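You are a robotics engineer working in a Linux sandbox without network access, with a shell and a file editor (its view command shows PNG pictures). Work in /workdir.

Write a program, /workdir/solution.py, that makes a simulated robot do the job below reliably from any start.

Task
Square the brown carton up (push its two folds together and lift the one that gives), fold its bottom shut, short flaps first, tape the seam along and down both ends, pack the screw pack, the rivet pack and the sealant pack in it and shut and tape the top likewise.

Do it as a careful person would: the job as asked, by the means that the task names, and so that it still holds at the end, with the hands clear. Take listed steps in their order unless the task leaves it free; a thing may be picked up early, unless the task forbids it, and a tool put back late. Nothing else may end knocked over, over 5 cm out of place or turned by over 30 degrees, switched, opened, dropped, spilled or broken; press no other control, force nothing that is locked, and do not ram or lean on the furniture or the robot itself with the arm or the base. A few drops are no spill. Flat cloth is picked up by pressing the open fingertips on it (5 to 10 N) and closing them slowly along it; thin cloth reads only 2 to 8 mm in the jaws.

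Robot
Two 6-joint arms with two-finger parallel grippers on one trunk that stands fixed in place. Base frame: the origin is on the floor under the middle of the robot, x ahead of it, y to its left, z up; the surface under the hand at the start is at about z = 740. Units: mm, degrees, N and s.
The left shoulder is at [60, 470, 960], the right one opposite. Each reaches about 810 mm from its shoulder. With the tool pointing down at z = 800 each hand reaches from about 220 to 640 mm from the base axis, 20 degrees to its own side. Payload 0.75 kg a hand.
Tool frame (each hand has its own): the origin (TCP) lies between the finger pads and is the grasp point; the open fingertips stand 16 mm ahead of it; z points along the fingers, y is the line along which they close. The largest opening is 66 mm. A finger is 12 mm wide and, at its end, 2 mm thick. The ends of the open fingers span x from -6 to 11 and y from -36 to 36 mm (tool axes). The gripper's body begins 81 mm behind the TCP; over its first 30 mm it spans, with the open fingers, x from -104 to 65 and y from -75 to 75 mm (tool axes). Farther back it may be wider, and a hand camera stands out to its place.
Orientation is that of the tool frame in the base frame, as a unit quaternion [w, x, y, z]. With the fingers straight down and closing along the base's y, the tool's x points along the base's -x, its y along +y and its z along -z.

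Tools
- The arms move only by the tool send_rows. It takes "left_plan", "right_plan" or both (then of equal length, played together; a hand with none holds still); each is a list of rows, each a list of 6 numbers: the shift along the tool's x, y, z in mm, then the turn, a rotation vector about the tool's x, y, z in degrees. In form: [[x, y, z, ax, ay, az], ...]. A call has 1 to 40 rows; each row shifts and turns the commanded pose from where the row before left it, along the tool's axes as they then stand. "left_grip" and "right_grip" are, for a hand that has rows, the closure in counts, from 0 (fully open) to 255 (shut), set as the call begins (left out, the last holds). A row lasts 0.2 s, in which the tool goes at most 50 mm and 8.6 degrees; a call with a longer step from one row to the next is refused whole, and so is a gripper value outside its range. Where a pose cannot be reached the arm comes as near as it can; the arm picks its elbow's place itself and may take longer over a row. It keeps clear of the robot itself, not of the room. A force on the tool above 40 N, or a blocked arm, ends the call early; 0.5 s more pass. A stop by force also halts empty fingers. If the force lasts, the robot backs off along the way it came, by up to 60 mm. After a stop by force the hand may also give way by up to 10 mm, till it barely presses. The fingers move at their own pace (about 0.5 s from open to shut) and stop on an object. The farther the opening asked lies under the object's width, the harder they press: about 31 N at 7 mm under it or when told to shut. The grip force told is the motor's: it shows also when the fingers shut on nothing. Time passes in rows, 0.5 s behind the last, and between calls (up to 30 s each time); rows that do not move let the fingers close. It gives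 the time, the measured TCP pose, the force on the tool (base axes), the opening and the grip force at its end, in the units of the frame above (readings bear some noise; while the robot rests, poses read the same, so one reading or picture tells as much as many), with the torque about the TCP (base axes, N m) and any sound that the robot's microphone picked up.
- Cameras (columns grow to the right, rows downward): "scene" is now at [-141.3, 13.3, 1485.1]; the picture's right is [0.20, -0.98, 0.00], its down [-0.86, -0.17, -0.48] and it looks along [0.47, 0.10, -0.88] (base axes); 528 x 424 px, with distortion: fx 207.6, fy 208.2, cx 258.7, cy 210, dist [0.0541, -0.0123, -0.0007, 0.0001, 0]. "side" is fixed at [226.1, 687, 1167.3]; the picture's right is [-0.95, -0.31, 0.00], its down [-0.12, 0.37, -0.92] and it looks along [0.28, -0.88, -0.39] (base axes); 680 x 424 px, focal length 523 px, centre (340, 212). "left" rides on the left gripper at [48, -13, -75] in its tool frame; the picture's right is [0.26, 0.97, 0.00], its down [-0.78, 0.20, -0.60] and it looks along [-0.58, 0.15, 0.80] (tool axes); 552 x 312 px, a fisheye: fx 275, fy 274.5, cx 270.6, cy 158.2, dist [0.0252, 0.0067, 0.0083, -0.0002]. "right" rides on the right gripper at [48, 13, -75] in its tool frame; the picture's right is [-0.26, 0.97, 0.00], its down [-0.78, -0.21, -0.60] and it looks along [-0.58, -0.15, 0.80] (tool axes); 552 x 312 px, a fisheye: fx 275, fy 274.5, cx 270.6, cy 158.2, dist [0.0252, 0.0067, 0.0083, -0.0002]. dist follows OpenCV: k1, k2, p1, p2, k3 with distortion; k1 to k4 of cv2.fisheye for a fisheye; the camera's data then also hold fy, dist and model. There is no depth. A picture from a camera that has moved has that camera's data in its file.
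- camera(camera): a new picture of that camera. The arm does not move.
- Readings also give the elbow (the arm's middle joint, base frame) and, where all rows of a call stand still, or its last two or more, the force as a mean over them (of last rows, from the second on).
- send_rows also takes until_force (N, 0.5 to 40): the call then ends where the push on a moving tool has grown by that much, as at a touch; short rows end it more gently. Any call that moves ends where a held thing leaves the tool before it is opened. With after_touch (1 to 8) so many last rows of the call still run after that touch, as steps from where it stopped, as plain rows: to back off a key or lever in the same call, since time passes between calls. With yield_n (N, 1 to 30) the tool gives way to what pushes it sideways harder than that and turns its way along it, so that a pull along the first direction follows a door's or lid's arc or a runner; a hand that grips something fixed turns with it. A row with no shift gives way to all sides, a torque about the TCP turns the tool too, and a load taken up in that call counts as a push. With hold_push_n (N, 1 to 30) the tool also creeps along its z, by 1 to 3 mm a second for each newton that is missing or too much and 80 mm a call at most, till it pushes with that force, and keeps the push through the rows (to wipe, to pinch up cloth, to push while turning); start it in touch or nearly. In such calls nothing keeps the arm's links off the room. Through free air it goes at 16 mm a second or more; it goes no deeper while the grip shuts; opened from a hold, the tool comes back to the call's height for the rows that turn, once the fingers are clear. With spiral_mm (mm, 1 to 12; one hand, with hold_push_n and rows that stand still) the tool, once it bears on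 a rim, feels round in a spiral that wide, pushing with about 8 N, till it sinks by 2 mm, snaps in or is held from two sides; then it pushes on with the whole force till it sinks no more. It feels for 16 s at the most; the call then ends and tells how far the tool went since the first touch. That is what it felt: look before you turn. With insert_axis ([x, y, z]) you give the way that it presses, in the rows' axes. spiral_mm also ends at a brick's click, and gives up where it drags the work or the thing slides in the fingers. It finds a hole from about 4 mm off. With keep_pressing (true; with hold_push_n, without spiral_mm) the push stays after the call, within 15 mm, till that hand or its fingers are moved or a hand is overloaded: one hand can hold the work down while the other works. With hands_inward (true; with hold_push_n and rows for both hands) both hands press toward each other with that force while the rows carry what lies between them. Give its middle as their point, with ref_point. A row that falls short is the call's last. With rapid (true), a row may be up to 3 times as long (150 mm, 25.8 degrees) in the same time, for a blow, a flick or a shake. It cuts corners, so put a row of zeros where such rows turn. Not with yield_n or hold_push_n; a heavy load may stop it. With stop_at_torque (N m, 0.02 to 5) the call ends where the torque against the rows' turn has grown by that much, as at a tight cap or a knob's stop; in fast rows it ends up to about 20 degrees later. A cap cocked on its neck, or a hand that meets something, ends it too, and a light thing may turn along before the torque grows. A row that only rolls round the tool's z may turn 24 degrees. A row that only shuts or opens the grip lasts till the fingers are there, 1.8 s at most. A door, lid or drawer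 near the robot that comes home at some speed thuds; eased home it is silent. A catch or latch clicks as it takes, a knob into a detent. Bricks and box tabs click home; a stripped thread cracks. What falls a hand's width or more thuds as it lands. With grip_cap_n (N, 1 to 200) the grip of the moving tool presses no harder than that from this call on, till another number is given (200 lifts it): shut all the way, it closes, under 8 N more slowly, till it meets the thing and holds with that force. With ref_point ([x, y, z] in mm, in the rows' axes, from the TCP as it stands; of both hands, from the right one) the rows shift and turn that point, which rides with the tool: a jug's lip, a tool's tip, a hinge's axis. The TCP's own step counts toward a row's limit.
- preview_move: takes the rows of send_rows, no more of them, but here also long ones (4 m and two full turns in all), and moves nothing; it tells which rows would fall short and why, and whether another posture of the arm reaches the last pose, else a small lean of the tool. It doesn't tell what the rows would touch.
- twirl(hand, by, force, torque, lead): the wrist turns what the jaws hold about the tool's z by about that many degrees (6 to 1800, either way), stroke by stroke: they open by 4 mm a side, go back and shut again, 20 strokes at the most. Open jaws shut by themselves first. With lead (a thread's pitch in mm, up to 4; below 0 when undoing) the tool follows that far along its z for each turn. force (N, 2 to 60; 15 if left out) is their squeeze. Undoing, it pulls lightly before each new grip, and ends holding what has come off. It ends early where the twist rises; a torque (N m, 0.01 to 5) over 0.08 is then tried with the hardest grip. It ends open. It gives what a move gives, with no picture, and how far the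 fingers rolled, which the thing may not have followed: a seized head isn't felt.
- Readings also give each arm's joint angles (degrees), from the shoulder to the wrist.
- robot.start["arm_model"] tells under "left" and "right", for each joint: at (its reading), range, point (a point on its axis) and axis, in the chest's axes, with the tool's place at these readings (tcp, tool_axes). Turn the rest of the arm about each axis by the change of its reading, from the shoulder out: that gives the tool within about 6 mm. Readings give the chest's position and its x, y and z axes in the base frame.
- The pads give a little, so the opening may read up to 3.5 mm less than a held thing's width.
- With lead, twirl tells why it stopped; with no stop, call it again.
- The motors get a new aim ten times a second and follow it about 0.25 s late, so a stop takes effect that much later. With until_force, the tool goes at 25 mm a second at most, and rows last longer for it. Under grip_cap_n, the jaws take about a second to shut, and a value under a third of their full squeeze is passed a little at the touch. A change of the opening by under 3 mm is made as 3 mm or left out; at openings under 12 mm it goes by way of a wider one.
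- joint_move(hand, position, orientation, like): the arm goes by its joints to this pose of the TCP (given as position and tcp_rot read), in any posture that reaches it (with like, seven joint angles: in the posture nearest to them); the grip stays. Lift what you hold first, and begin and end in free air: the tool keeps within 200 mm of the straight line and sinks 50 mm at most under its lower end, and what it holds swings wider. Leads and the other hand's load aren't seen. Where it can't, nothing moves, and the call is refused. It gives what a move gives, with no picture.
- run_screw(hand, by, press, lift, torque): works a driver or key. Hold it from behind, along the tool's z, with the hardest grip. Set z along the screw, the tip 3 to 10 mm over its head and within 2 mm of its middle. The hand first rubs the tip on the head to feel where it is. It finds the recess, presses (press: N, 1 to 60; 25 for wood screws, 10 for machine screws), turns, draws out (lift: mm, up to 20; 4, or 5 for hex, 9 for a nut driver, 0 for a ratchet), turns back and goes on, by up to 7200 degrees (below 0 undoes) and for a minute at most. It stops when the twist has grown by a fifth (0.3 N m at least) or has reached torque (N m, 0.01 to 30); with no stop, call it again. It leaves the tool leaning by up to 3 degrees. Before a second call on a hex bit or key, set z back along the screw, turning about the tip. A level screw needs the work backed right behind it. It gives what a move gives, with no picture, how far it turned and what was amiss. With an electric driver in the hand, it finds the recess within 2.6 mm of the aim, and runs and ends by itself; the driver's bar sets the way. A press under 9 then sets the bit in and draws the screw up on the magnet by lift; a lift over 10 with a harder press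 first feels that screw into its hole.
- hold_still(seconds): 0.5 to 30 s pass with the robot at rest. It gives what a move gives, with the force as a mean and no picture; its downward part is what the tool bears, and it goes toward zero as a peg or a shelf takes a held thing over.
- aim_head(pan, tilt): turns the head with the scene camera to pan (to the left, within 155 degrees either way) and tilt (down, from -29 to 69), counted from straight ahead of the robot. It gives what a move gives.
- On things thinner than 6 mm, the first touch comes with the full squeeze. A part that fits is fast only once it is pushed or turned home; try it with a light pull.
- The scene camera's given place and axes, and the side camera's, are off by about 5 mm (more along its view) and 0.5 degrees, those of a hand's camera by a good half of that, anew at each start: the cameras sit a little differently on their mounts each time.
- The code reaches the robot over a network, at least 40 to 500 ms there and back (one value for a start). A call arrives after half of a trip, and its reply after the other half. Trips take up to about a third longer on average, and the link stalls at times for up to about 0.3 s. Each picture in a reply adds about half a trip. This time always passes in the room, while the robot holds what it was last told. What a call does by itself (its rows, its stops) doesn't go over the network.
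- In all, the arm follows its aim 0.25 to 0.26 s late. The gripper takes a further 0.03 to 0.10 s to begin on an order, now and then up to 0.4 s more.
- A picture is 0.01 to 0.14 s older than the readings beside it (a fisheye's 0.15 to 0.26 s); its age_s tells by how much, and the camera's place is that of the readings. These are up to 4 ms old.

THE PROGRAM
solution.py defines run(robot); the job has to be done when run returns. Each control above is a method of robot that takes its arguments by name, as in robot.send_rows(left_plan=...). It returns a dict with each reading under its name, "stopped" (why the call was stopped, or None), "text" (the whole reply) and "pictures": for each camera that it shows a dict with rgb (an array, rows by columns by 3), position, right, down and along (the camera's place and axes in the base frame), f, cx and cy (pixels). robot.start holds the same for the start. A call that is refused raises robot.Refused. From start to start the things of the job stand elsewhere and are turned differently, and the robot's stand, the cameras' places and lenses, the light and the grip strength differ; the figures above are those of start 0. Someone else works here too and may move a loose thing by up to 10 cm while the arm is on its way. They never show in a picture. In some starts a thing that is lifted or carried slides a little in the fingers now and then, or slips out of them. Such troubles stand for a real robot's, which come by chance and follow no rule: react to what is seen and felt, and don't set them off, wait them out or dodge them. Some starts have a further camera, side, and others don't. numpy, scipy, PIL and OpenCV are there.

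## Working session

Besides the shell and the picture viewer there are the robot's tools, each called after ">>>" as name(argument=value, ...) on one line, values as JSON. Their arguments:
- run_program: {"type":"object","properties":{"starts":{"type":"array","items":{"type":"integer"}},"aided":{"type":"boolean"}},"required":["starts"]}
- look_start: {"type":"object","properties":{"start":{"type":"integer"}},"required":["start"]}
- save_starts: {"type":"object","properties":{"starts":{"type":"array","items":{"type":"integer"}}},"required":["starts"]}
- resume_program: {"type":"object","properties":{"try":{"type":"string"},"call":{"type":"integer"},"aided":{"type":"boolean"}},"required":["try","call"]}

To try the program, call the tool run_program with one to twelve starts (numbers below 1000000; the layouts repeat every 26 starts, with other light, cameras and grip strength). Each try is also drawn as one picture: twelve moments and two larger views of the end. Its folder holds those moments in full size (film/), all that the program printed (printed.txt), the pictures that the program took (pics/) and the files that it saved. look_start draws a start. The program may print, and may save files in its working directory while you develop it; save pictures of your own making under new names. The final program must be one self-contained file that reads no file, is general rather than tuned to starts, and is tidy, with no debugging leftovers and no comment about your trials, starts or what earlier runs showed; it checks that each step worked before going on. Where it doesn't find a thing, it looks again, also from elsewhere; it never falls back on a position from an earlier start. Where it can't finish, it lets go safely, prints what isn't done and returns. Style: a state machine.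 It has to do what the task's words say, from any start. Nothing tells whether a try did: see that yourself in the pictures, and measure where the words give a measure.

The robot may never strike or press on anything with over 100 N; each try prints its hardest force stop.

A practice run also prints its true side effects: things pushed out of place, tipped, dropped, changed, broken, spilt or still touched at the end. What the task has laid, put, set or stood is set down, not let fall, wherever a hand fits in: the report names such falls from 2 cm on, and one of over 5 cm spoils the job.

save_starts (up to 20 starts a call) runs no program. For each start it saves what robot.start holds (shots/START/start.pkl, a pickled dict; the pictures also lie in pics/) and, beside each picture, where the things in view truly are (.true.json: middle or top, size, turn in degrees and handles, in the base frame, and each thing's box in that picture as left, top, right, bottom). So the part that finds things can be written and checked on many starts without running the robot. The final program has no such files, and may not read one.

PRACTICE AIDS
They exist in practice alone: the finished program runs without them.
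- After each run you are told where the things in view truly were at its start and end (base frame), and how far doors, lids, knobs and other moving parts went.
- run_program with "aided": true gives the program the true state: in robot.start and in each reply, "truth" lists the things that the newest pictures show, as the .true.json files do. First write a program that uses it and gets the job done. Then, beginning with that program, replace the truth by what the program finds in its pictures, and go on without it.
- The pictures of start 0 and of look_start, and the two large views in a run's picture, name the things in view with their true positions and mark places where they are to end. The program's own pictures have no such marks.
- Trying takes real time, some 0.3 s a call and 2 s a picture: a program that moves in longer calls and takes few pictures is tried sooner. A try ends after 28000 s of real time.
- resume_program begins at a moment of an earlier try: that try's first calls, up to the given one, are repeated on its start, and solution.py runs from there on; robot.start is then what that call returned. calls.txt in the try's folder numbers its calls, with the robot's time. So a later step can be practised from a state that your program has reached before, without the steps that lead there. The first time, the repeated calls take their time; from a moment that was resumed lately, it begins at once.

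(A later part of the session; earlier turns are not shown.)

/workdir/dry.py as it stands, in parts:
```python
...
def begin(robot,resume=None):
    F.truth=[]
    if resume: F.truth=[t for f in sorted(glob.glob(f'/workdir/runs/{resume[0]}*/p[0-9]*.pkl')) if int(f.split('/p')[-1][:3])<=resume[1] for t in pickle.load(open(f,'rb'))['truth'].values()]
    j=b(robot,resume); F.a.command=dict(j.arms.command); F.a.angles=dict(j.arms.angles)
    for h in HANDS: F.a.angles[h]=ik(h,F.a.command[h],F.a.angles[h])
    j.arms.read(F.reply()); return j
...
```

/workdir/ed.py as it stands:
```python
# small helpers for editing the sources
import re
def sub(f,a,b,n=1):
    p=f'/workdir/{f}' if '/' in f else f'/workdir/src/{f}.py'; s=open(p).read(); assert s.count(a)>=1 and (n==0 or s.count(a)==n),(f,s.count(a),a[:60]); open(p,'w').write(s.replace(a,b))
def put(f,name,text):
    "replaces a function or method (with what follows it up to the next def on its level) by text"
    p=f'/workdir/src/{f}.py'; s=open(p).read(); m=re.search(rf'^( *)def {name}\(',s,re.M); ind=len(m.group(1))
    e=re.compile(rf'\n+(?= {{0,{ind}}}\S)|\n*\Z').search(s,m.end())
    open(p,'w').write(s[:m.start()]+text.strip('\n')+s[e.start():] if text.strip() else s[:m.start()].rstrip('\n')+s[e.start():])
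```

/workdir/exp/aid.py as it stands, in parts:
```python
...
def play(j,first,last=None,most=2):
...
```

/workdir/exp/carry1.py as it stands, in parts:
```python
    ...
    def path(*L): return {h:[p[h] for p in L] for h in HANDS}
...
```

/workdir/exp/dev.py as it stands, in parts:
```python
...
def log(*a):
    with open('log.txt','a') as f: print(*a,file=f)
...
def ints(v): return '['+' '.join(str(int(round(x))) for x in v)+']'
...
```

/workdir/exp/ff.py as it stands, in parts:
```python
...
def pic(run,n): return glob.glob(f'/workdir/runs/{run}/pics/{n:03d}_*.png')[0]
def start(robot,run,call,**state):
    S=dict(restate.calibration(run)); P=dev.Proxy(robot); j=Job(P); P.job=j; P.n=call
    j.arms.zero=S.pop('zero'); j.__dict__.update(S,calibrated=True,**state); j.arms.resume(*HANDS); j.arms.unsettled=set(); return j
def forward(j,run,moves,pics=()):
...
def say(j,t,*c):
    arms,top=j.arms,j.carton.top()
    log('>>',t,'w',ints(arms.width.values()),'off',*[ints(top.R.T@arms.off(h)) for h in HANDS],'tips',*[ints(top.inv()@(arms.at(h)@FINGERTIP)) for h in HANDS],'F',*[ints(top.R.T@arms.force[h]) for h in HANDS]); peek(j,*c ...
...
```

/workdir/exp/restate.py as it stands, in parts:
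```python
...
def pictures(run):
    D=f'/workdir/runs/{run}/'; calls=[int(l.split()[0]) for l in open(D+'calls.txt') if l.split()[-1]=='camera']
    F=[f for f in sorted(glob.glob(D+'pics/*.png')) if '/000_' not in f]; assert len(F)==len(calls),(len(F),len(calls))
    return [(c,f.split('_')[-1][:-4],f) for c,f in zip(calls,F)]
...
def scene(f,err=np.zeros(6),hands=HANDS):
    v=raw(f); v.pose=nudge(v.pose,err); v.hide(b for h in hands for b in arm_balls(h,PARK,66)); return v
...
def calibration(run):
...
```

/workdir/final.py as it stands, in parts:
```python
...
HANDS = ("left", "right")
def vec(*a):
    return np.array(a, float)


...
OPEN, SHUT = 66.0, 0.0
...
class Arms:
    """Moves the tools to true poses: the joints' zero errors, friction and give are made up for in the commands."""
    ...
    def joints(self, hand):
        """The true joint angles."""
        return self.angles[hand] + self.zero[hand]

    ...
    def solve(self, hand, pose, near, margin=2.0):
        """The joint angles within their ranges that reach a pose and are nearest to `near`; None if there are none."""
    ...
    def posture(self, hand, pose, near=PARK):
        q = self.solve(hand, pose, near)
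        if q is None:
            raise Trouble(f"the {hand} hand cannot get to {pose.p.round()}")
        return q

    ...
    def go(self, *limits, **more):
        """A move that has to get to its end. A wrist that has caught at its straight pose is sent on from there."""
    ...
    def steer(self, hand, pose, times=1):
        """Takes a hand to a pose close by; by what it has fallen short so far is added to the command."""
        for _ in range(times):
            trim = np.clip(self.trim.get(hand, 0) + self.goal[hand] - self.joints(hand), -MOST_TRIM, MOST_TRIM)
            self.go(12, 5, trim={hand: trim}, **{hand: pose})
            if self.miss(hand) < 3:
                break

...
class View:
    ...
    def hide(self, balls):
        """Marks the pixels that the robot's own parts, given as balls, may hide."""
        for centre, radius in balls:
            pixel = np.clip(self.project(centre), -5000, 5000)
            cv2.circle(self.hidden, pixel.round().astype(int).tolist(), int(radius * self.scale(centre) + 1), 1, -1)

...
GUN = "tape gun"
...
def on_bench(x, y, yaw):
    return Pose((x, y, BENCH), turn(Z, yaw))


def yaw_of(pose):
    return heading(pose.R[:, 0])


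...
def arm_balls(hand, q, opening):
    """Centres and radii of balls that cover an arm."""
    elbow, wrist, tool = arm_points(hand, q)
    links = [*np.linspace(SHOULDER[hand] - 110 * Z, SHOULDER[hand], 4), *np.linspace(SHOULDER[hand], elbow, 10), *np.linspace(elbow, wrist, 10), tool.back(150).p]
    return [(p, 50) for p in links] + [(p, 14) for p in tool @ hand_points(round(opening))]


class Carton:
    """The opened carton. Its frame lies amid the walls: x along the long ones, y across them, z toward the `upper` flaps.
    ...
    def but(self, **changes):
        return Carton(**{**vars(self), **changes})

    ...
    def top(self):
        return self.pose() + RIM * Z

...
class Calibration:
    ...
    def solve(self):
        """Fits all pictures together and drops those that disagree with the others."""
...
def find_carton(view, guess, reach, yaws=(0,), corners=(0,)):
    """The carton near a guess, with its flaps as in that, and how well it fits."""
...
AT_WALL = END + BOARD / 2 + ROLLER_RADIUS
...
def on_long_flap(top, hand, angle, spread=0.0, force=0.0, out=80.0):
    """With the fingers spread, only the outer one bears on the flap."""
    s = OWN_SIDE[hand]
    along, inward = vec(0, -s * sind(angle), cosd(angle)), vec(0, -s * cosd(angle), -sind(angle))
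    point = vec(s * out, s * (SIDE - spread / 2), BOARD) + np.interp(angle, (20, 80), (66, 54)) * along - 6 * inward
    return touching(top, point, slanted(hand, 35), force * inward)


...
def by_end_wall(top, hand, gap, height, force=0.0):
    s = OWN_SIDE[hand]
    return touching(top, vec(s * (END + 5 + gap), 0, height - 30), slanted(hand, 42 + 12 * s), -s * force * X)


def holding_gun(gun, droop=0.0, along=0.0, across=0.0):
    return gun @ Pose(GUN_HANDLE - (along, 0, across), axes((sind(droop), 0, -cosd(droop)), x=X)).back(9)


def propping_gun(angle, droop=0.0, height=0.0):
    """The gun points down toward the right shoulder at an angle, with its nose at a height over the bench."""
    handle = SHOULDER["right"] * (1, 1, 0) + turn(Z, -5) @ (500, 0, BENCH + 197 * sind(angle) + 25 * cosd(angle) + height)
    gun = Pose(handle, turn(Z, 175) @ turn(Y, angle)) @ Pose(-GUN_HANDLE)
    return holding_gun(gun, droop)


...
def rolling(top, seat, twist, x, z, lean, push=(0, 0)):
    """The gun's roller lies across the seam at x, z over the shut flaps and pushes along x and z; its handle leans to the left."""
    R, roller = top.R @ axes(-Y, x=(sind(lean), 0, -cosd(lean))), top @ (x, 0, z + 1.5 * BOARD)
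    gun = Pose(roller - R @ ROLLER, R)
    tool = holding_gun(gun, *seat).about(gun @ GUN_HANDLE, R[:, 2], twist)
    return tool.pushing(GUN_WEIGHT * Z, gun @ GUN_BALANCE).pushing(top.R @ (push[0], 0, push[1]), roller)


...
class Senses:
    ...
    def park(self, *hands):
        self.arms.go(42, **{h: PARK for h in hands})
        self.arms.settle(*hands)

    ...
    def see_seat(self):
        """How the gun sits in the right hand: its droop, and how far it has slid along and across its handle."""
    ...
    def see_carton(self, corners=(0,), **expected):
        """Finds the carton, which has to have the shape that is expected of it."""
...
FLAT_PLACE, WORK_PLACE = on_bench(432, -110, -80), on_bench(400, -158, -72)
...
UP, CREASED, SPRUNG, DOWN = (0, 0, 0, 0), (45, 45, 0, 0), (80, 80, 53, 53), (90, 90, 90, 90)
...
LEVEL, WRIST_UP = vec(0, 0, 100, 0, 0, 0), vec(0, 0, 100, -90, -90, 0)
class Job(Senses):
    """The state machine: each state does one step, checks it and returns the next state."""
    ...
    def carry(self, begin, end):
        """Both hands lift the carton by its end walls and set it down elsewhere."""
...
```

```bash
cd /workdir && cat > exp/carries.py <<'E'
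import sys; sys.path.insert(0,'/workdir/exp')
from restate import *
for d in sorted(glob.glob('/workdir/runs/1[2-4]*_start*')):
    run=os.path.basename(d)
    if int(run[:3]) not in (126,135,136,144,148): continue
    L=[l.split() for l in open(d+'/calls.txt')]; T=[float(l[1]) for l in L]; K=[l[-1] for l in L]
    try: P={c:os.path.basename(f)[:3] for c,h,f in pictures(run)}
    except AssertionError: continue
    for i in range(1,len(L)-7):
        if K[i]=='camera' and K[i+1:i+6]==['send_rows']*5 and K[i+6]=='camera':
            D=np.diff(T[i:i+7])
            if 4.3<D[1]<5.4 and 1.4<D[3]<2.1 and 3.4<D[4]<4.4: print(run,L[i][0],'of',len(L),P[int(L[i][0])],P[int(L[i+6][0])],D.round(1))
E
python3 exp/carries.py; grep -n "def touching" -A6 solution.py; grep -n "class Carton" -A42 solution.py; grep -n "def on_end_wall" -A8 solution.py; grep -n "^STIFFNESS\|^FRICTION\|^END\|^RIM\|^BOARD\|^FINGERTIP\|^BENCH" solution.py
```

```text
135_start303 206 of 467 238 244 [4.5 4.6 3.9 1.6 3.9 0.1]
136_start308 185 of 464 216 222 [4.4 4.5 3.8 1.6 3.8 0.1]
136_start308 191 of 464 222 228 [4.7 4.6 3.8 1.6 3.9 0.1]
136_start308 210 of 464 242 248 [4.2 4.6 3.8 1.7 3.9 0.1]
144_start328 220 of 663 254 260 [4.8 5.  4.8 1.7 3.9 0.3]
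148_start336 425 of 628 466 472 [4.8 4.8 3.6 1.7 3.9 0.2]
148_start336 431 of 628 472 478 [5.5 4.7 7.2 1.7 4.  0.2]
148_start336 437 of 628 478 484 [5.7 4.8 7.4 1.7 3.9 0.2]
148_start336 457 of 628 498 504 [5.8 5.  7.9 1.8 3.9 0.2]
928:def touching(frame, point, R, force=(0, 0, 0)):
929-    """Tool pose with the fingertips exerting a force at a point, all given in a frame."""
930-    return (frame @ tip_at(point, R)).pushing(frame.R @ force, frame @ point)
931-
932-
933-def on_pack(pack, pitch=0, lean=0, roll=0):
934-    """The jaws close across a pack; the tool is pitched along it, and leans across it where that is the only way to reach."""
535:class Carton:
536-    """The opened carton. Its frame lies amid the walls: x along the long ones, y across them, z toward the `upper` flaps.
537-
538-    `corner` is the angle between the near and the left wall. Flaps are listed left, right, near, far; 90 is shut."""
539-
540-    def __init__(self, place, lying=0, corner=90.0, upper=(0, 0, 0, 0), lower=0.0):
541-        self.place, self.lying, self.corner, self.upper, self.lower = place, lying, corner, np.array(upper, float), lower
542-
543-    def but(self, **changes):
544-        return Carton(**{**vars(self), **changes})
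545-
546-    def pose(self):
547-        if self.lying:
548-            return self.place @ Pose((0, 0, BOARD + (SIDE - BOARD / 2) * sind(self.corner)), turn(X, 90))
549-        return self.place + (RIM + BOARD + max(FLAP * cosd(self.lower), BOARD / 2)) * Z
550-
551-    def top(self):
552-        return self.pose() + RIM * Z
553-
554-    def across(self):
555-        return vec(cosd(self.corner), sind(self.corner), 0)
556-
557-    def panels(self):
558-        """The four walls, each followed by its upper and its lower flap."""
559-        pose, across, panels = self.pose(), self.across(), []
560-        for k, (middle, along) in enumerate(((-120 * X, across), (120 * X, -across), (-85 * across, -X), (85 * across, X))):
561-            out, length, crease = np.cross(Z, along), (85, 120)[k // 2], RIM + BOARD * (k // 2)
562-            wall = pose @ Pose(middle + out * BOARD / 2, np.column_stack([along, out, Z]))
563-            panels.append(Block(wall, (length + BOARD / 2, BOARD / 2, crease)))
564-            for s, angle in ((1, self.upper[k]), (-1, self.lower)):
565-                flap = wall @ Pose((0, 0, s * crease), turn(X, s * angle)) @ Pose((0, 0, s * FLAP / 2))
566-                panels.append(Block(flap, (length - 3, BOARD / 2, FLAP / 2)))
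567-        return panels
568-
569-
570-# ---------------------------------------------------------------- fitting outlines to pictures
571-
572-MOUNT = {"left": Pose((48.2, -12.9, -74.4), from_rotvec((-31.13, -23.98, 72.42))),
573-         "right": Pose((48.2, 12.9, -74.4), from_rotvec((-25.68, -33.38, 100.82)))}
574-
575-
576-def nudge(pose, change):
577-    return pose @ Pose(change[:3], from_rotvec(change[3:6]))
1011:def on_end_wall(place, hand, y, z, roll, gap=0.0, force=0.0):
1012-    s = OWN_SIDE[hand]
1013-    R = turn(Z, -max(s, 0) * (2 + gap / 4)) @ turn(Y, -5 * s) @ turn(X, roll) @ axes(-s * X, x=-Z)
1014-    return touching(place, vec(s * (END + 3 + gap), y, z), R, -s * force * X)
1015-
1016-
1017-def by_end_wall(top, hand, gap, height, force=0.0):
1018-    s = OWN_SIDE[hand]
1019-    return touching(top, vec(s * (END + 5 + gap), 0, height - 30), slanted(hand, 42 + 12 * s), -s * force * X)
154:FINGERTIP = vec(3, 0, 16)
155:STIFFNESS = vec(1.4, 4.2, 3.5, 1.15, 2.6, 0.5)      # N m for each degree that a joint gives way
156:FRICTION = vec(0.25, 0.7, 0.55, 0.25, 0.3, 0.4)     # degrees by which a joint trails its command
459:BENCH, TABLE = 740.0, 833.0             # heights of the work bench and of the robot's own table
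460:BOARD, FLAP = 3.6, 86.0
461:END, SIDE, RIM = 121.8, 86.8, 46.8      # from the carton's middle to its end walls, long walls and short flaps' creases
1055:BENCH_MIDDLE = on_bench(450, -200, 0)
```

```bash
cd /workdir && cat runs/147_start315/solution.py; sed -n 60,140p exp/aid.py; sed -n 70,100p exp/ff.py; cat exp/dev.py | head -60; grep -n "def roll(" -A3 src/job.py; grep -n "def tape_left_end" -A26 src/job.py; grep -n "def carry" -A12 src/job.py
```

```text
import sys; sys.path.insert(0,'/workdir/exp')
from ff import *
def run(robot):
    if robot.start['clock']<300:
        j,arms,way,yaws=at322(robot)
        arms.go(42,right=[on_flat(way[0]+75*Z,yaws[0]),PARK]); j.slides=5; arms.unsettled={'right'}
        for k in range(6):
            if j.shift_flat()==j.square: break
    else:
        j=at315(robot); j.robot.quiet=True; play(j,'recover','shut_again',most=4)
Job.see_flat=see_flat
def resettle(j): j.arms.unsettled=set(HANDS); j.arms.friction={h:FRICTION for h in HANDS}; j.park(*HANDS)
def play(j,first,last=None,most=2):
    s=getattr(j,first); N=[]
    while s:
        n=s.__name__; N.append(n)
        if N.count(n)>(most if n in('recover','shut_again') else 9): log('!! gave up'); j.give_up(); break
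        log('--',n)
        try: s=s()
        except Exception as e:
            log('  ',*[l.strip().split('line ')[-1] for l in traceback.format_exc().split('\n') if 'src/' in l][:4]); log('!!',traceback.format_exc().split('\n')[-2]); fake(j) and print('!! FAILED',traceback.format_exc()[-300:]); peek(j,'scene','side')
            if fake(j) or not isinstance(e,(Trouble,j.robot.Refused)): break
            s=j.recover
        mark(j,'after '+n)
        if n==last: break
    if not s: log('!! DONE')
PANEL=[s+p for s in 'LRNF' for p in ('wall','up','low')]
def near(hand,T,w,carton,lim=8,skip=()):
    o=[]; B=carton.panels()
    for n,c in hand_parts(hand,w).items():
        p=T@cloud(c,9)
        o+=[f'{n}/{k}:{d:.0f}' for k,b in zip(PANEL,B) if (d:=b.distance(p))<lim and f'{n[:3]}/{k}' not in skip]
    return ' '.join(o)
_take=Job.take
def take(j,*a,**k):
    if fake(j): j.robot.r.least=20
    r=_take(j,*a,**k)
    if fake(j): j.robot.r.least=3
    return r
Job.take=take
def inspect(j):
    "close pictures of both end walls"
    T=j.carton.pose()
    for h in HANDS:
        s=OWN_SIDE[h]
        j.arms.go(42,grip={h:OPEN},**{h:aim_cam(j,h,T@(s*260,0,110),T@(s*110,0,20),nod=10)}); j.robot.camera(camera=h)
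        j.arms.go(42,**{h:PARK})

_seat=Job.see_seat
def see_seat(j):
    if fake(j): j.seat=np.zeros(3); return j.seat
    r=_seat(j); t=j.robot.seen.get('red tape gun')
    if t: ax=j.arms.at('right').R.T@(vec(*t['centre'])-t['handles'][0]); log(f"      true droop {np.degrees(np.arctan2(ax[2],ax[0])):.0f}")
    return r
Job.see_seat=see_seat

dev.inspect=inspect
_rec=Job.recognise
def recognise(j,shapes,*a):
    if fake(j): return shapes[0][1]
    try: return _rec(j,shapes,*a)
    finally: shares(); tell(j)
Job.recognise=recognise
def among(robot,*cases):
    "resumes the case (run, call, first[, last]) whose time fits"
    def clock(c): return next(float(l.split()[1]) for l in open(glob.glob(f'/workdir/runs/{c[0]}*/calls.txt')[0]) if l.split()[0]==str(c[1]))
    c=cases[0] if robot.__class__.__name__=='Fake' else min(cases,key=lambda c:abs(clock(c)-robot.start['clock']))
    log('case',c); j=begin(robot,c[:2]); play(j,*c[2:]); return j
_tape=Job.see_tape
Job.see_tape=lambda j,h: _tape(j,h) or fake(j)
_contents=Job.see_contents
def see_contents(j):
    r=_contents(j); return [n for n in PACKS if n not in j.unpacked[1:]] if fake(j) else r
Job.see_contents=see_contents
def at322(robot):
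    "call 138: the right hand presses on the flat for its first slide"
    run='144_start322'; j=start(robot,run,138); arms=j.arms
    flat=j.flat=search_flat(restate.scene(pic(run,158),j.scene_error))
    shift=FLAT_PLACE@(100,0,0)-flat@(100,0,0); way=[flat@(75,0,14)+s*(shift+8*unit(shift)) for s in np.linspace(0,1,5)]
    yaws=heading(np.mean(way,0)-SHOULDER['right'])+np.linspace(-.5,.5,5)*40
    arms.goal['right']=PARK.copy(); forward(j,run,2)
    arms.go(42,grip=dict(right=SHUT),right=arms.posture('right',on_flat(way[0]+55*Z,yaws[0])))
    arms.go(8,right=[on_flat(way[0],yaws[0],-f*Z) for f in (0,4,8)])
    return j,arms,way,yaws
def at315(robot):
    "call 210: the gun has slipped, both hands are parked"
    run='136_start315'; j=start(robot,run,210,carton=Carton(WORK_PLACE,upper=DOWN))
    gun=find_gun([restate.scene(pic(run,223),j.scene_error,('right',))],GUN_PLACES,200,GUN_RESTS[:1])[0]
    j.things[GUN]=gun; j.gun_home=gun_on_bench(gun,0); log('home',ints([*gun.p,yaw_of(gun)])); resettle(j); return j
# loads the sources into one namespace
import sys, pickle, json, os, glob
ORDER=open('/workdir/src/ORDER').read().split()
for _n in ORDER: exec(compile(open(f'/workdir/src/{_n}.py').read(),f'/workdir/src/{_n}.py','exec'))
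np.set_printoptions(precision=1,suppress=True,linewidth=200)
def log(*a):
    with open('log.txt','a') as f: print(*a,file=f)
def short(n): return ''.join('K' if w=='back' else w[0] for w in n.split())
class Proxy:
    """counts and logs the calls, keeps pictures with the calibrated state"""
    def __init__(s,robot): s.r=robot; s.start=robot.start; s.Refused=robot.Refused; s.n=0; s.job=None; s.seen={}; s.quiet=False; s.ex=[]; s.clock=0
    def __getattr__(s,name):
        def call(**kw):
            r=getattr(s.r,name)(**kw); s.n+=1; j=s.job
            if name=='camera':
                c=kw['camera']; p=r['pictures'][c]; T=r.get('truth') or []
                T={t['name'].replace('brown carton ',''):t for t in (T['things'] if isinstance(T,dict) else T)}; s.seen.update(T)
                cv2.imwrite(f'p{s.n:03d}_{c}.png',np.asarray(p['rgb'])[:,:,::-1])
                pickle.dump(dict(pic=p,truth=T,cam=c,at={h:j.arms.at(h) for h in HANDS},q={h:j.arms.joints(h) for h in HANDS},w=j.arms.width,state=state(j)[0]),open(f'p{s.n:03d}_{c}.pkl','wb'))
            elif name=='send_rows':
                s.seen={}; s.clock=r['clock']; s.last=r
                s.ex+=[l.replace('the force on the tool ','').split('; the comm')[0].replace('approached as far as the arm can','').replace(' (1 is at the shoulder)','').replace('(the readings are from after the stop)','') for l in r['text'].split('\n') if not l.startswith(('clock','left_','right_','chest','head','left joints','right joints','stops so far'))]
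            return r
        return call
def ints(v): return '['+' '.join(str(int(round(x))) for x in v)+']'
_move=Arms.move
def _logged(a,*p,**k):
    P=a.robot; P.ex=[]; ok=_move(a,*p,**k); o=f"#{P.n} t{P.clock:.0f}"
    for h in HANDS:
        if h in k or h in (k.get('grip') or {}):
            T,G=a.at(h),a.aim(h); o+=f" {h[0].upper()}{ints(T.p)} e{ints(T.p-G.p)} a{np.linalg.norm(rotvec(G.R.T@T.R)):.0f} F{ints(a.force[h])} w{a.width[h]:.0f}"+(f" g{P.last.get(h+'_grasp_force',0):.0f}" if a.opening[h]==0 and a.width[h]>10 else '')
            if ok: open('joints2.txt','a').write(json.dumps([h,P.n,a.goal[h].tolist(),a.joints(h).tolist(),a.give[h].tolist(),a.drift[h].tolist(),a.force[h].tolist()])+'\n')
    if any(P.ex) or not P.quiet: log(o,*P.ex)
    return ok
Arms.move=_logged
def state(j): return {k:v for k,v in j.__dict__.items() if k not in('robot','arms')},{k:v for k,v in j.arms.__dict__.items() if k in('zero','command','angles','goal','give','drift','unsettled','friction')}
def begin(robot,resume=None):
    P=Proxy(robot); j=Job(P); P.job=j
    if resume:
        P.n,(a,b)=pickle.load(open(glob.glob(f'/workdir/runs/{resume[0]}*/ck_{resume[1]}.pkl')[0],'rb')); j.__dict__.update(a); j.arms.__dict__.update(b)
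        if 'command' not in b: j.arms.resume(*HANDS)
        elif 'goal' not in b:
            for h in HANDS: j.arms.goal[h]=min(postures(h,b['command'][h]),key=lambda q:np.abs(q-b.get('angles',j.arms.angles)[h]).sum())+b['zero'][h]
    return j
def mark(j,name=''):
    j.arms.read(j.robot.hold_still(seconds=0.5)); pickle.dump((j.robot.n,state(j)),open(f'ck_{j.robot.n}.pkl','wb')); log('== checkpoint',j.robot.n,name)
def peek(j,*cams):
    for c in dict.fromkeys(c if c!='side' or c in j.robot.start['pictures'] else 'scene' for c in cams): j.robot.camera(camera=c)
    tell(j)
def tell(j):
    o=f'   truth@{j.robot.n}:'
    for n,t in sorted(j.robot.seen.items()):
        if 'now' in t and (abs(t['now'])>2.5 and short(n)!='Kw'): o+=f" {short(n)}={t['now']:.0f}"
        elif n in('brown carton','red tape gun'): o+=f" [{n.split()[-1]} {' '.join(str(int(x)) for x in t['centre'])} y{t['yaw']:.0f} t{t['tilt']:.0f}]"
    log(o)
def load(f):
    d=pickle.load(open(f,'rb')); v=View(d['pic']); c=d['cam']; s=d['state']
    if c=='scene': v.pose=nudge(v.pose,s['scene_error'])
    elif c!='side': v.pose=d['at'][c]@s['mount'][c]
    if c=='scene':
419:    def roll(self, step, *stages, twist=0):
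420-        self.arms.go(step, 4, right=[rolling(self.carton.top(), self.seat, twist, *stage) for stage in stages])
421-
422-    def twist(self):
464:    def tape_left_end(self):
465-        """Presses the roller on the wall until tape is heard to come off the roll, and then rolls it down.
466-
467-        The hand follows the gun's twist, or else the roller would sink before the tape sticks."""
468-        arms, top = self.arms, self.carton.top()
469-        self.roll(6, (-116, ROLLER_RADIUS, 25), (-AT_WALL, 15, 45), (-AT_WALL - 8, 2, 62), (-AT_WALL - 10, -14, 70), (-AT_WALL, -14, 70))
470-        rolled, twist, shift = 0, 0, 2
471-        while shift < 27 and rolled < 60 and roller_height(top, arms.at("right"), self.seat, self.twist()) > -45:
472-            arms.steer("right", rolling(top, self.seat, twist, shift - AT_WALL, -14 - rolled, 70, (3, 0)))
473-            log("      roller", ints([roller_height(top, arms.at("right"), self.seat, self.twist()), self.twist(), twist, shift]))
474-            ripping = "rip" in arms.heard
475-            if rolled and "snap" in arms.heard:
476-                break
477-            if rolled or ripping or twist > 12:
478-                rolled, twist = rolled + 9, twist + (0 if rolled and ripping else 2)
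479-            elif self.twist() > twist - 1:
480-                twist += 2
481-            else:
482-                shift += 3
483-        peek(self, 'side')
484-        self.roll(6, (-AT_WALL - 14, -50, 62))
485-        arms.go(left=[on_far_corner(top), *[on_far_corner(top, up) + top.R @ (x, y, 0) for x, y, up in ((0, 0, 18), (-105, 52, 18), (-305, 52, 53))], PARK])
486-        self.roll(15, (-185, -35, 30), (-205, -30, 15))
487-        self.roll(25, (-190, 60, 10), (120, 80, 0))
488-        return self.return_gun
489-
490-    def return_gun(self):
327:    def carry(self, begin, end):
328-        """Both hands lift the carton by its end walls and set it down elsewhere."""
329-        def hold(step, swing, top, *stages):
330-            self.arms.go(step, swing, **{h: [by_end_wall(top, h, *stage) for stage in stages] for h in HANDS})
331-
332-        self.arms.go(grip={h: OPEN for h in HANDS}, **{h: self.arms.posture(h, by_end_wall(begin, h, 50, 40)) for h in HANDS})
333-        hold(6, 7, begin, (10, 0), (0, 0), (0, 0, 12), (0, 30, 12))
334-        hold(6, 2, end, (0, 30, 12), (0, 0, 12), (0, 0), (15, 0)); peek(self, 'side')
335-        hold(20, 7, end, (50, 80)); peek(self, 'side')
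336-        self.park(*HANDS)
337-
338-    def push_long(self, hand, **holder):
339-        """A stiff flap is first pushed close to the hand that holds the carton, so as not to turn it.
```

```bash
cd /workdir && python3 - <<'E'
from ed import *
sub('job','''    def roll(self, step, *stages, twist=0):
        self.arms.go(step, 4, right=[rolling(self.carton.top(), self.seat, twist, *stage) for stage in stages])
''','''    def rolling(self, twist, x, z, lean, *push):
        """The tool's pose for a place of the roller. Where the arm is too short for it, the gun's handle leans less."""
        poses = [rolling(self.carton.top(), self.seat, twist, x, z, lean - less, *push) for less in range(0, 17, 2)]
        return next((pose for pose in poses if self.arms.solve("right", pose, LEVEL, margin=2.5) is not None), poses[0])

    def roll(self, step, *stages, twist=0):
        self.arms.go(step, 4, right=[self.rolling(twist, *stage) for stage in stages])
''')
sub('job','arms.steer("right", rolling(top, self.seat, twist, shift','arms.steer("right", self.rolling(twist, shift')
E
cat >> exp/ff.py <<'E'
def at336(robot):
    "call 392: the gun is seated for the second taping"
    run='148_start336'; j=start(robot,run,392,carton=Carton(on_bench(401,-158,-76),upper=DOWN,lower=90),seams=1,unpacked=[]); arms=j.arms
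    v=restate.scene(pic(run,408),j.scene_error,('right',)); v.hide(arm_balls('left',arms.joints('left'),66))
    j.carton=find_carton(v,j.carton,40,(-4,0,4),(0,))[0]; top=j.carton.top()
    forward(j,run,4,[432])
    arms.go(7,left=[on_long_flap(top,'left',a,OPEN,f) for a,f in((80,9),(90,15))])
    prop=lambda *st: arms.go(25,6,right=[arms.posture("right",propping_gun(*s),LEVEL) for s in st])
    prop((48,0)); prop((60,0)); prop((75,0,30),(90,0,140)); arms.opening.update(left=OPEN,right=SHUT)
    j.see_seat(); j.handle_width=arms.width['right']; j.gun_home=on_bench(432,-623,-11)+29*Z; j.things[GUN]=j.gun_home
    j.held=GUN,'right',holding_gun(j.gun_home),220
    return j
def carry_test(j,end,lift,depth=0,force=12):
    arms=j.arms; begin=j.carton.top(); to=j.carton.but(place=end).top(); log('CARRY',ints([*begin.p[:2],yaw_of(begin)]),'->',ints([*end.p[:2],yaw_of(end)]),'lift',lift,'depth',depth)
    def hold(step,swing,top,*stages): arms.go(step,swing,**{h:[by_end_wall(top,h,g,z-depth,*f) for g,z,*f in stages] for h in HANDS})
    arms.go(grip={h:OPEN for h in HANDS},**{h:arms.posture(h,by_end_wall(begin,h,50,40)) for h in HANDS})
    hold(6,7,begin,(10,0),(0,0)); say(j,'touch')
    hold(6,7,begin,(0,0,force)); say(j,'squeeze','side')
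    hold(6,7,begin,(0,lift,force)); say(j,'lift','side')
    hold(6,2,to,(0,lift,force)); say(j,'moved','side')
    hold(6,2,to,(0,0,force),(0,0),(15,0)); hold(20,7,to,(50,80)); j.park(*HANDS); j.see_carton(place=end)
E
cat > solution.py <<'E'
import sys; sys.path.insert(0,'/workdir/exp')
from ff import *
def run(robot):
    j=at336(robot); log('seat',j.seat); play(j,'tape_right_end','check_seam'); log('seat',j.seat)
    carry_test(j,on_bench(370,-130,-88),6)
    carry_test(j,WORK_PLACE,6)
    carry_test(j,on_bench(385,-140,-80),30)
E
cat > /tmp/t.py <<'E'
import sys; sys.path.insert(0,'/workdir/exp')
from restate import *
run='148_start336'; S=calibration(run)
j=Job.__new__(Job); a=j.arms=Arms.__new__(Arms); a.zero=S['zero']; print(S['zero'])
for yaw in (-72,-77,-79):
  j.carton=Carton(on_bench(402,-159,yaw),upper=DOWN,lower=90); top=j.carton.top()
  for along in (0,15,30):
    j.seat=vec(0,along,0); o=[]
    for st in ((-116,12.5,25),(-AT_WALL,15,45),(-AT_WALL-8,2,62),(-AT_WALL-10,-14,70),(8-AT_WALL,-50,70),(-AT_WALL-14,-50,62),(-185,-35,30),(-205,-30,15)):
        p=j.rolling(0,*st); o.append(next(l for l in range(0,17,2) if np.allclose(rolling(top,j.seat,0,st[0],st[1],st[2]-l).p,p.p)) if a.solve('right',p,LEVEL) is not None else None)
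    print(yaw,along,o)
E
python3 /tmp/t.py; ls exp | tr '\n' ' '
```

```text
{'left': array([-0.3,  0.2,  0.4, -0.9,  2. , -3.6]), 'right': array([ 0.3, -0.2,  0.1,  1. , -0.3,  3.5])}
-72 0 [0, 0, 0, 0, 0, 0, 0, 0]
-72 15 [0, 0, 0, 0, 0, 0, 0, 0]
-72 30 [0, 0, 0, 0, 0, 0, 0, 0]
-77 0 [0, 0, 0, 0, 0, 0, 0, 0]
-77 15 [0, 0, 0, 0, 0, 0, 0, 0]
-77 30 [0, 0, 0, 4, 2, 0, 0, 0]
-79 0 [0, 0, 0, 0, 0, 0, 0, 0]
-79 15 [0, 0, 0, 4, 2, 2, 0, 0]
-79 30 [0, 0, 0, 8, 6, 4, 0, 0]
__pycache__ aid.py arms_old.py cal.pkl calfit.py calmodel.py calmodel2.py carries.py carry.py carry1.py carry2.py carry3.py colstat.py d336.py d336b.py dev.py evalcarton.py evalclose.py evalcrease.py evalseat.py evalsee.py evalsee2.py evaltape.py feas.py feas2.py ff.py fing.py flip1.py fold1.py fold2.py fold3.py fold4.py fold5.py geo.py gun.py gunall.py gunlib.py guntest.py jam.py lib.py packreach.py packreach2.py rect.py region.py restate.py rightwall.py seq.py sheet.py shirt.py snag.py sq_test.py standup.py stiff.py stiff2.py t284.py t_cal.py t_carton.py t_held.py t_held2.py t_things.py t_track.py tape1.py tape2.py tapes.py tapings.py tclose.py tclose2.py tclose3.py 
```

>>> resume_program(try="148_start336", call=392)

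```text
start 336: the program ran to its end; ended at 1091 s after 97 calls; force stops 0; side effects: none; picture: runs/149_start336/film.png
truly, at the start (base frame, mm): screw pack middle [326.0, 44.0, 760.0], turned -74.0 degrees; brown carton inside top [443.0, -232.0, 828.0], turned -91.0 degrees; rivet pack middle [446.0, 109.0, 758.0], turned -69.0 degrees; sealant pack middle [503.0, -4.0, 757.0], turned -122.0 degrees; brown carton back wall middle [486.0, -402.0, 752.0], turned to 178.0 degrees (shut 90.0, open 0.0); brown carton back bottom flap middle [392.0, -401.0, 752.0], turned to 0.0 degrees (shut 90.0, open 0.0); brown carton right wall middle [485.0, -438.0, 745.0], turned to 2.0 degrees (shut 90.0, open 0.0); brown carton right bottom flap middle [395.0, -436.0, 745.0], turned to -0.0 degrees (shut 90.0, open 0.0); brown carton back top flap middle [580.0, -404.0, 752.0], turned to 0.0 degrees (shut 90.0, open 0.0); brown carton right top flap middle [575.0, -439.0, 745.0], turned to -0.0 degrees (shut 90.0, open 0.0); brown carton front bottom flap middle [394.0, -231.0, 742.0], turned to 0.0 degrees (shut 90.0, open 0.0); brown carton left wall middle [488.0, -197.0, 749.0], turned to 2.0 degrees (shut 90.0, open 0.0); brown carton left bottom flap middle [398.0, -196.0, 749.0], turned to 0.0 degrees (shut 90.0, open 0.0); brown carton front top flap middle [582.0, -234.0, 742.0], turned to 0.0 degrees (shut 90.0, open 0.0); brown carton left top flap middle [578.0, -199.0, 749.0], turned to 0.0 degrees (shut 90.0, open 0.0); red tape gun middle [432.0, -623.0, 769.0], turned -11.0 degrees
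truly, at the end (base frame, mm): brown carton middle [477.0, -131.0, 792.0], turned -83.0 degrees; screw pack middle [425.0, -82.0, 767.0], turned 11.0 degrees; brown carton inside top [391.0, -142.0, 748.0], turned -83.0 degrees; rivet pack middle [430.0, -198.0, 765.0], turned -171.0 degrees; sealant pack middle [360.0, -142.0, 764.0], turned 5.0 degrees; brown carton right top flap middle [400.0, -223.0, 839.0], turned to 89.9 degrees (shut 90.0, open 0.0); brown carton right wall middle [406.0, -266.0, 792.0], turned to 87.7 degrees (shut 90.0, open 0.0)
truly, parts that move: brown carton back wall turns from 90 (shut) to 0 (open) degrees: 178 at the start, 89.7 to 178 on the way, 92.3 at the end; brown carton back bottom flap turns from 90 (shut) to 0 (open) degrees: 0 at the start, -7.7 to 90.3 on the way, 90 at the end; brown carton right wall turns from 90 (shut) to 0 (open) degrees: 2 at the start, 2 to 90.3 on the way, 87.7 at the end; brown carton right bottom flap turns from 90 (shut) to 0 (open) degrees: -0 at the start, -0.7 to 106.8 on the way, 89.7 at the end; brown carton back top flap turns from 90 (shut) to 0 (open) degrees: 0 at the start, -1.1 to 90.3 on the way, 90.2 at the end; brown carton right top flap turns from 90 (shut) to 0 (open) degrees: -0 at the start, -0 to 111.3 on the way, 89.9 at the end; brown carton front bottom flap turns from 90 (shut) to 0 (open) degrees: 0 at the start, -1.4 to 90.3 on the way, 90 at the end; brown carton left wall turns from 90 (shut) to 0 (open) degrees: 2 at the start, 2 to 90.3 on the way, 87.7 at the end
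```

```bash
cd /workdir; cut -c1-230 runs/149_start336/log.txt | grep -av "^== " | sed -n 1,150p; ls runs/149_start336/*.png | xargs -n1 basename | tr '\n' ' '
```

```text
-- now for real
      seat [2.6 4.7 3.2 0.5 0.7] 0.9251832
seat [2.6 4.7 3.2]
-- tape_right_end
#393 t895 R[474 -474 917] e[2 0 3] a1 F[-3 1 0] w22 g20
#394 t897 R[467 -447 914] e[2 -2 0] a1 F[4 -4 -9] w22 g20
#395 t898 R[466 -437 915] e[0 8 1] a1 F[3 -4 -9] w23 g20
      climb [0 -41 8 49 4]
#396 t899 R[466 -435 916] e[1 7 2] a1 F[2 -4 -5] w25 g20
      climb [-4 -41 6 51 10]
#397 t900 R[465 -434 918] e[1 4 5] a1 F[3 -5 -1] w27 g20 heard: rip
      climb [-7 -41 4 53 17]
#398 t902 R[465 -436 931] e[1 2 5] a1 F[4 -4 -11] w29 g20 heard: snap, rip
      climb [-7 -28 2 43 24]
#399 t903 R[465 -444 943] e[1 -5 5] a2 F[5 -7 -11] w32 g21 heard: rip
      climb [-7 -15 -5 12 24]
#400 t904 R[465 -443 948] e[1 -4 5] a1 F[6 -7 -11] w32 g19
      climb [-7 -10 -4 7 24]
-- tape_seam
#403 t915 R[434 -297 1057] e[4 0 11] a2 F[1 -1 8] w22 g20 heard: rip
#404 t920 R[403 -192 1059] e[-2 2 0] a1 F[-3 -3 4] w22 g20 heard: rip, rip
   truth@405:
#406 t924 L[440 -31 882] e[1 8 -6] a2 F[-6 4 2] w30
#407 t926 L[440 -32 855] e[0 7 -5] a2 F[-2 1 28] w30
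#408 t930 R[363 -16 1056] e[1 -1 0] a1 F[0 -5 1] w22 g20 heard: rip, rip
-- tape_left_end
#411 t941 R[324 145 929] e[1 0 0] a1 F[2 11 -8] w22 g20
#412 t942 R[324 142 932] e[0 -1 2] a1 F[2 15 -8] w22 g20
      roller [-13 1 0 2]
#413 t943 R[326 143 930] e[2 0 1] a0 F[0 7 -7] w22 g20
      roller [-11 1 2 2]
#414 t944 R[326 142 932] e[2 -1 3] a0 F[0 -5 -4] w23 g20
      roller [-9 3 4 2]
#415 t945 R[326 142 939] e[3 -1 11] a1 F[0 -10 -1] w23 g20
      roller [-1 4 6 2]
#416 t946 R[322 142 927] e[-2 1 -1] a0 F[1 8 -5] w24 g20
      roller [-17 7 6 5]
#417 t947 R[322 141 927] e[-2 1 -1] a1 F[-2 -7 -3] w24 g20
      roller [-16 9 8 5]
#418 t948 R[322 141 927] e[-2 1 0] a1 F[-1 2 -4] w25 g20
      roller [-15 10 10 5]
#419 t949 R[322 142 927] e[-2 1 0] a0 F[-1 -2 -4] w26 g20
      roller [-17 13 12 5]
#420 t950 R[322 142 929] e[-2 2 2] a1 F[-2 -7 -2] w26 g20 heard: rip
      roller [-14 14 14 5]
#421 t950 R[322 143 909] e[-2 2 -8] a1 F[-3 -7 -1] w27 g20 heard: rip
      roller [-34 18 16 5]
#422 t951 R[323 142 910] e[-1 1 3] a0 F[-2 -1 -1] w27 g20
      roller [-34 18 16 5]
#423 t952 R[322 136 892] e[-3 -2 -13] a1 F[-2 16 -7] w28 g20
      roller [-67 23 18 5]
   truth@424:
#425 t954 R[328 142 915] e[4 -1 -2] a1 F[0 1 -7] w26 g20
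#426 t962 L[353 473 1176] e[-21 3 1] a2 F[0 0 -3] w30
#427 t966 R[345 60 1019] e[1 1 3] a1 F[1 10 -7] w24 g20 heard: snap
#428 t970 R[433 -311 1133] e[0 -3 8] a2 F[4 4 -4] w22 g20
-- return_gun
#430 t974 R[549 -518 1137] e[-1 -5 0] a1 F[-5 2 -6] w22 g20
      seat [ 1.1 21.4  2.2 -0.5  0.9] 0.9460011
#433 t979 R[540 -561 1079] e[0 0 0] a0 F[-6 1 -6] w22 g20 right hand out of reach, : row 9 (row 9: the arm can't take that pose from this posture; short by 5.0 mm and 3.0 degrees)
#434 t985 R[369 -630 1015] e[3 -1 2] a1 F[-4 2 -6] w22 g20
#435 t986 R[368 -631 1016] e[2 -3 2] a1 F[-4 3 -6] w22 g20
#436 t988 R[369 -628 1015] e[4 0 1] a1 F[6 -3 -3] w22 g20
#437 t993 R[366 -628 778] e[1 0 3] a1 F[0 1 0] w22 g20
   truth@438:
#439 t995 R[367 -628 778] e[2 0 3] a1 F[0 -1 0] w44
#440 t1002 R[372 -470 1182] e[-2 0 7] a1 F[0 0 -2] w44
      gun [431 -624 -11 0 58]
   truth@441:
-- check_seam
      recognise True:1492/0.94 False:1433/0.94
   truth@443:
#444 t1010 L[376 9 883] e[-5 2 -4] a2 F[-5 4 2] w66
#447 t1015 L[354 473 1176] e[-20 3 1] a2 F[2 0 1] w66
      tape [175 183 191 179] [108 108 107 105] [242 241 240]
#448 t1018 R[455 -333 878] e[4 -1 3] a0 F[2 2 1] w66
#451 t1023 R[371 -468 1183] e[-3 2 8] a2 F[0 -1 -2] w66
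      tape [156 158 156 147] [114 113 112 112] [299 302 299]
   truth@452:
      carton [404 -159] y-77 c90 moved [0 0 1] fit 0.91
!! DONE
seat [ 1.1 21.4  2.2]
CARRY [404 -159 -77] -> [370 -130 -88] lift 6 depth 0
#454 t1029 L[359 22 856] e[-5 4 -8] a2 F[-1 1 2] w66 R[448 -346 858] e[2 0 2] a1 F[1 0 1] w66
#455 t1032 L[373 -26 819] e[-1 4 -5] a2 F[-4 5 2] w66 R[440 -300 817] e[5 -2 1] a0 F[1 -1 2] w66
>> touch w [66 66] off [-5 0 -5] [3 4 1] tips [-131 0 -36] [130 4 -29] F [-6 -2 2] [1 1 2]
#456 t1033 L[371 -30 821] e[-3 1 -4] a2 F[-5 14 2] w66 R[437 -298 815] e[2 0 -1] a0 F[-1 -11 2] w66
>> squeeze w [66 66] off [-1 -3 -4] [1 2 -1] tips [-128 -3 -34] [127 1 -31] F [-14 -1 2] [10 -3 2]
   truth@457:
#458 t1034 L[369 -30 821] e[-5 0 -10] a2 F[-3 8 -2] w66 R[437 -297 821] e[2 0 -1] a1 F[6 -10 -3] w66
>> lift w [66 66] off [-1 -5 -10] [0 2 -1] tips [-128 -5 -34] [127 2 -25] F [-8 -1 -2] [11 4 -3]
   truth@459:
#460 t1038 L[355 1 825] e[-11 -1 -5] a1 F[3 3 -2] w66 R[379 -273 825] e[4 -1 3] a1 F[4 -12 -3] w66
>> moved w [66 66] off [-1 -11 -5] [2 3 3] tips [-162 -13 -30] [91 -47 -21] F [-2 3 -2] [12 2 -3]
   truth@461:
#462 t1040 L[361 22 817] e[-3 4 -8] a2 F[4 -5 -3] w66 R[378 -287 818] e[2 -1 2] a1 F[2 1 0] w66
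#463 t1042 L[358 55 896] e[-6 3 -8] a2 F[5 -5 0] w66 R[380 -321 899] e[4 1 3] a1 F[0 2 -3] w66
#464 t1046 L[352 472 1174] e[-22 2 -1] a2 F[0 0 -3] w66 R[372 -469 1183] e[-2 1 8] a1 F[0 0 -2] w66
   truth@465:
      carton [382 -129] y-89 c90 moved [0 12 -1] fit 0.86
CARRY [382 -129 -89] -> [400 -158 -72] lift 6 depth 0
#466 t1051 L[374 55 856] e[-4 3 -9] a2 F[0 -1 3] w66 R[388 -320 856] e[2 1 0] a0 F[1 0 2] w66
#467 t1054 L[377 7 818] e[-2 4 -6] a2 F[-4 6 1] w66 R[387 -273 815] e[2 -3 -1] a1 F[-3 -2 2] w66
>> touch w [66 66] off [-4 -2 -6] [3 2 -1] tips [-131 -1 -36] [129 2 -31] F [-6 -4 1] [2 -3 2]
#468 t1056 L[375 3 820] e[-4 0 -4] a2 F[-6 16 1] w66 R[387 -272 813] e[2 -2 -3] a1 F[-1 -11 1] w66
>> squeeze w [66 66] off [0 -4 -4] [2 2 -3] tips [-127 -4 -34] [129 2 -33] F [-16 -5 1] [11 -1 1]
   truth@469:
#470 t1057 L[373 3 820] e[-6 0 -10] a2 F[1 10 -2] w66 R[389 -272 820] e[5 -1 -2] a1 F[3 -11 -4] w66
>> lift w [66 66] off [0 -6 -10] [2 5 -2] tips [-127 -6 -34] [128 5 -26] F [-10 1 -2] [11 3 -4]
   truth@471:
#472 t1060 L[357 -29 824] e[-2 3 -6] a2 F[-6 16 1] w66 R[448 -289 823] e[4 4 1] a1 F[-2 -10 1] w66
>> moved w [66 66] off [-3 -2 -6] [-4 4 1] tips [-96 -21 -30] [147 58 -24] F [-17 -6 1] [10 -2 1]
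   truth@473:
#474 t1062 L[350 -16 816] e[-5 2 -8] a2 F[3 -6 -3] w66 R[455 -307 817] e[6 0 1] a1 F[-6 0 2] w66
#475 t1064 L[340 18 895] e[-4 2 -9] a2 F[3 -6 -2] w66 R[465 -340 901] e[6 0 5] a1 F[-1 1 -2] w66
#476 t1068 L[352 468 1172] e[-22 -2 -3] a3 F[0 0 -2] w66 R[371 -471 1182] e[-3 -1 7] a2 F[0 0 -3] w66
   truth@477:
      carton [413 -153] y-72 c90 moved [-1 14 0] fit 0.91
CARRY [413 -153 -72] -> [385 -140 -80] lift 30 depth 0
#478 t1073 L[351 24 857] e[-6 3 -7] a2 F[0 -1 2] w66 R[473 -337 860] e[2 -2 4] a1 F[0 0 1] w66
#479 t1076 L[373 -23 817] e[0 3 -7] a2 F[-4 6 1] w66 R[459 -291 816] e[3 -3 0] a0 F[4 0 -1] w66
>> touch w [66 66] off [-3 1 -7] [4 2 0] tips [-130 2 -37] [131 2 -30] F [-7 -2 1] [2 3 -1]
#480 t1077 L[370 -27 821] e[-2 -1 -3] a2 F[-8 16 1] w66 R[458 -289 816] e[2 -1 0] a0 F[5 -10 0] w66
>> squeeze w [66 66] off [0 -2 -3] [2 2 0] tips [-127 -2 -33] [129 2 -30] F [-18 -2 1] [11 2 0]
   truth@481:
#482 t1079 L[367 -26 847] e[-6 0 -7] a1 F[-3 11 -4] w66 R[457 -285 847] e[1 2 1] a1 F[8 -9 -6] w66
>> lift w [66 66] off [-2 -5 -7] [-2 2 1] tips [-129 -5 -7] [125 1 1] F [-11 0 -4] [11 5 -6]
   truth@483:
#484 t1082 L[354 -12 847] e[-8 -2 -7] a1 F[3 2 -3] w66 R[413 -281 847] e[4 -1 1] a1 F[6 -10 -5] w66
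>> moved w [66 66] off [0 -8 -7] [2 3 1] tips [-146 -13 -7] [108 -37 1] F [0 4 -3] [11 3 -5]
   truth@485:
#486 t1085 L[358 9 816] e[-2 4 -9] a3 F[4 -6 -2] w66 R[413 -296 816] e[1 -2 0] a0 F[-4 0 2] w66
#487 t1086 L[349 40 896] e[-5 1 -8] a2 F[3 -5 -1] w66 R[425 -328 900] e[6 1 4] a1 F[0 0 -4] w66
#488 t1091 L[354 471 1175] e[-20 1 0] a2 F[0 0 -3] w66 R[372 -469 1184] e[-2 1 9] a1 F[0 0 -3] w66
   truth@489:
      carton [387 -139] y-82 c90 moved [0 2 -2] fit 0.93
film.png p405_scene.png p424_scene.png p432_right.png p438_scene.png p441_scene.png p443_scene.png p446_left.png p450_right.png p452_scene.png p457_scene.png p459_scene.png p461_scene.png p465_scene.png p469_scene.png p471_scene.png p473_scene.png p477_scene.png p481_scene.png p483_scene.png p485_scene.png p489_scene.png 
```

```bash
cd /workdir && python3 - <<'E'
import cv2,numpy as np
R='runs/149_start336/'
I=[cv2.imread(R+f)[:,55:497] for f in('p446_left.png','p450_right.png')]+[cv2.resize(cv2.imread(R+f)[130:290,150:376],(442,312),interpolation=cv2.INTER_CUBIC) for f in('p483_scene.png',)]
cv2.imwrite('v/a.png',np.hstack(I))
E
cat > solution.py <<'E'
import sys; sys.path.insert(0,'/workdir/exp')
from ff import *
def run(robot):
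    j=at336(robot); j.robot.quiet=True; play(j,'tape_right_end','tape_seam'); play(j,'recover','check_seam'); j.robot.quiet=False
    log('OLD CARRY'); c=j.see_carton(); j.carry(c.top(),c.but(place=WORK_PLACE).top()); j.see_carton(place=WORK_PLACE)
    carry_test(j,WORK_PLACE,30)
    carry_test(j,WORK_PLACE,10)
E
```

```text
(no output)
```

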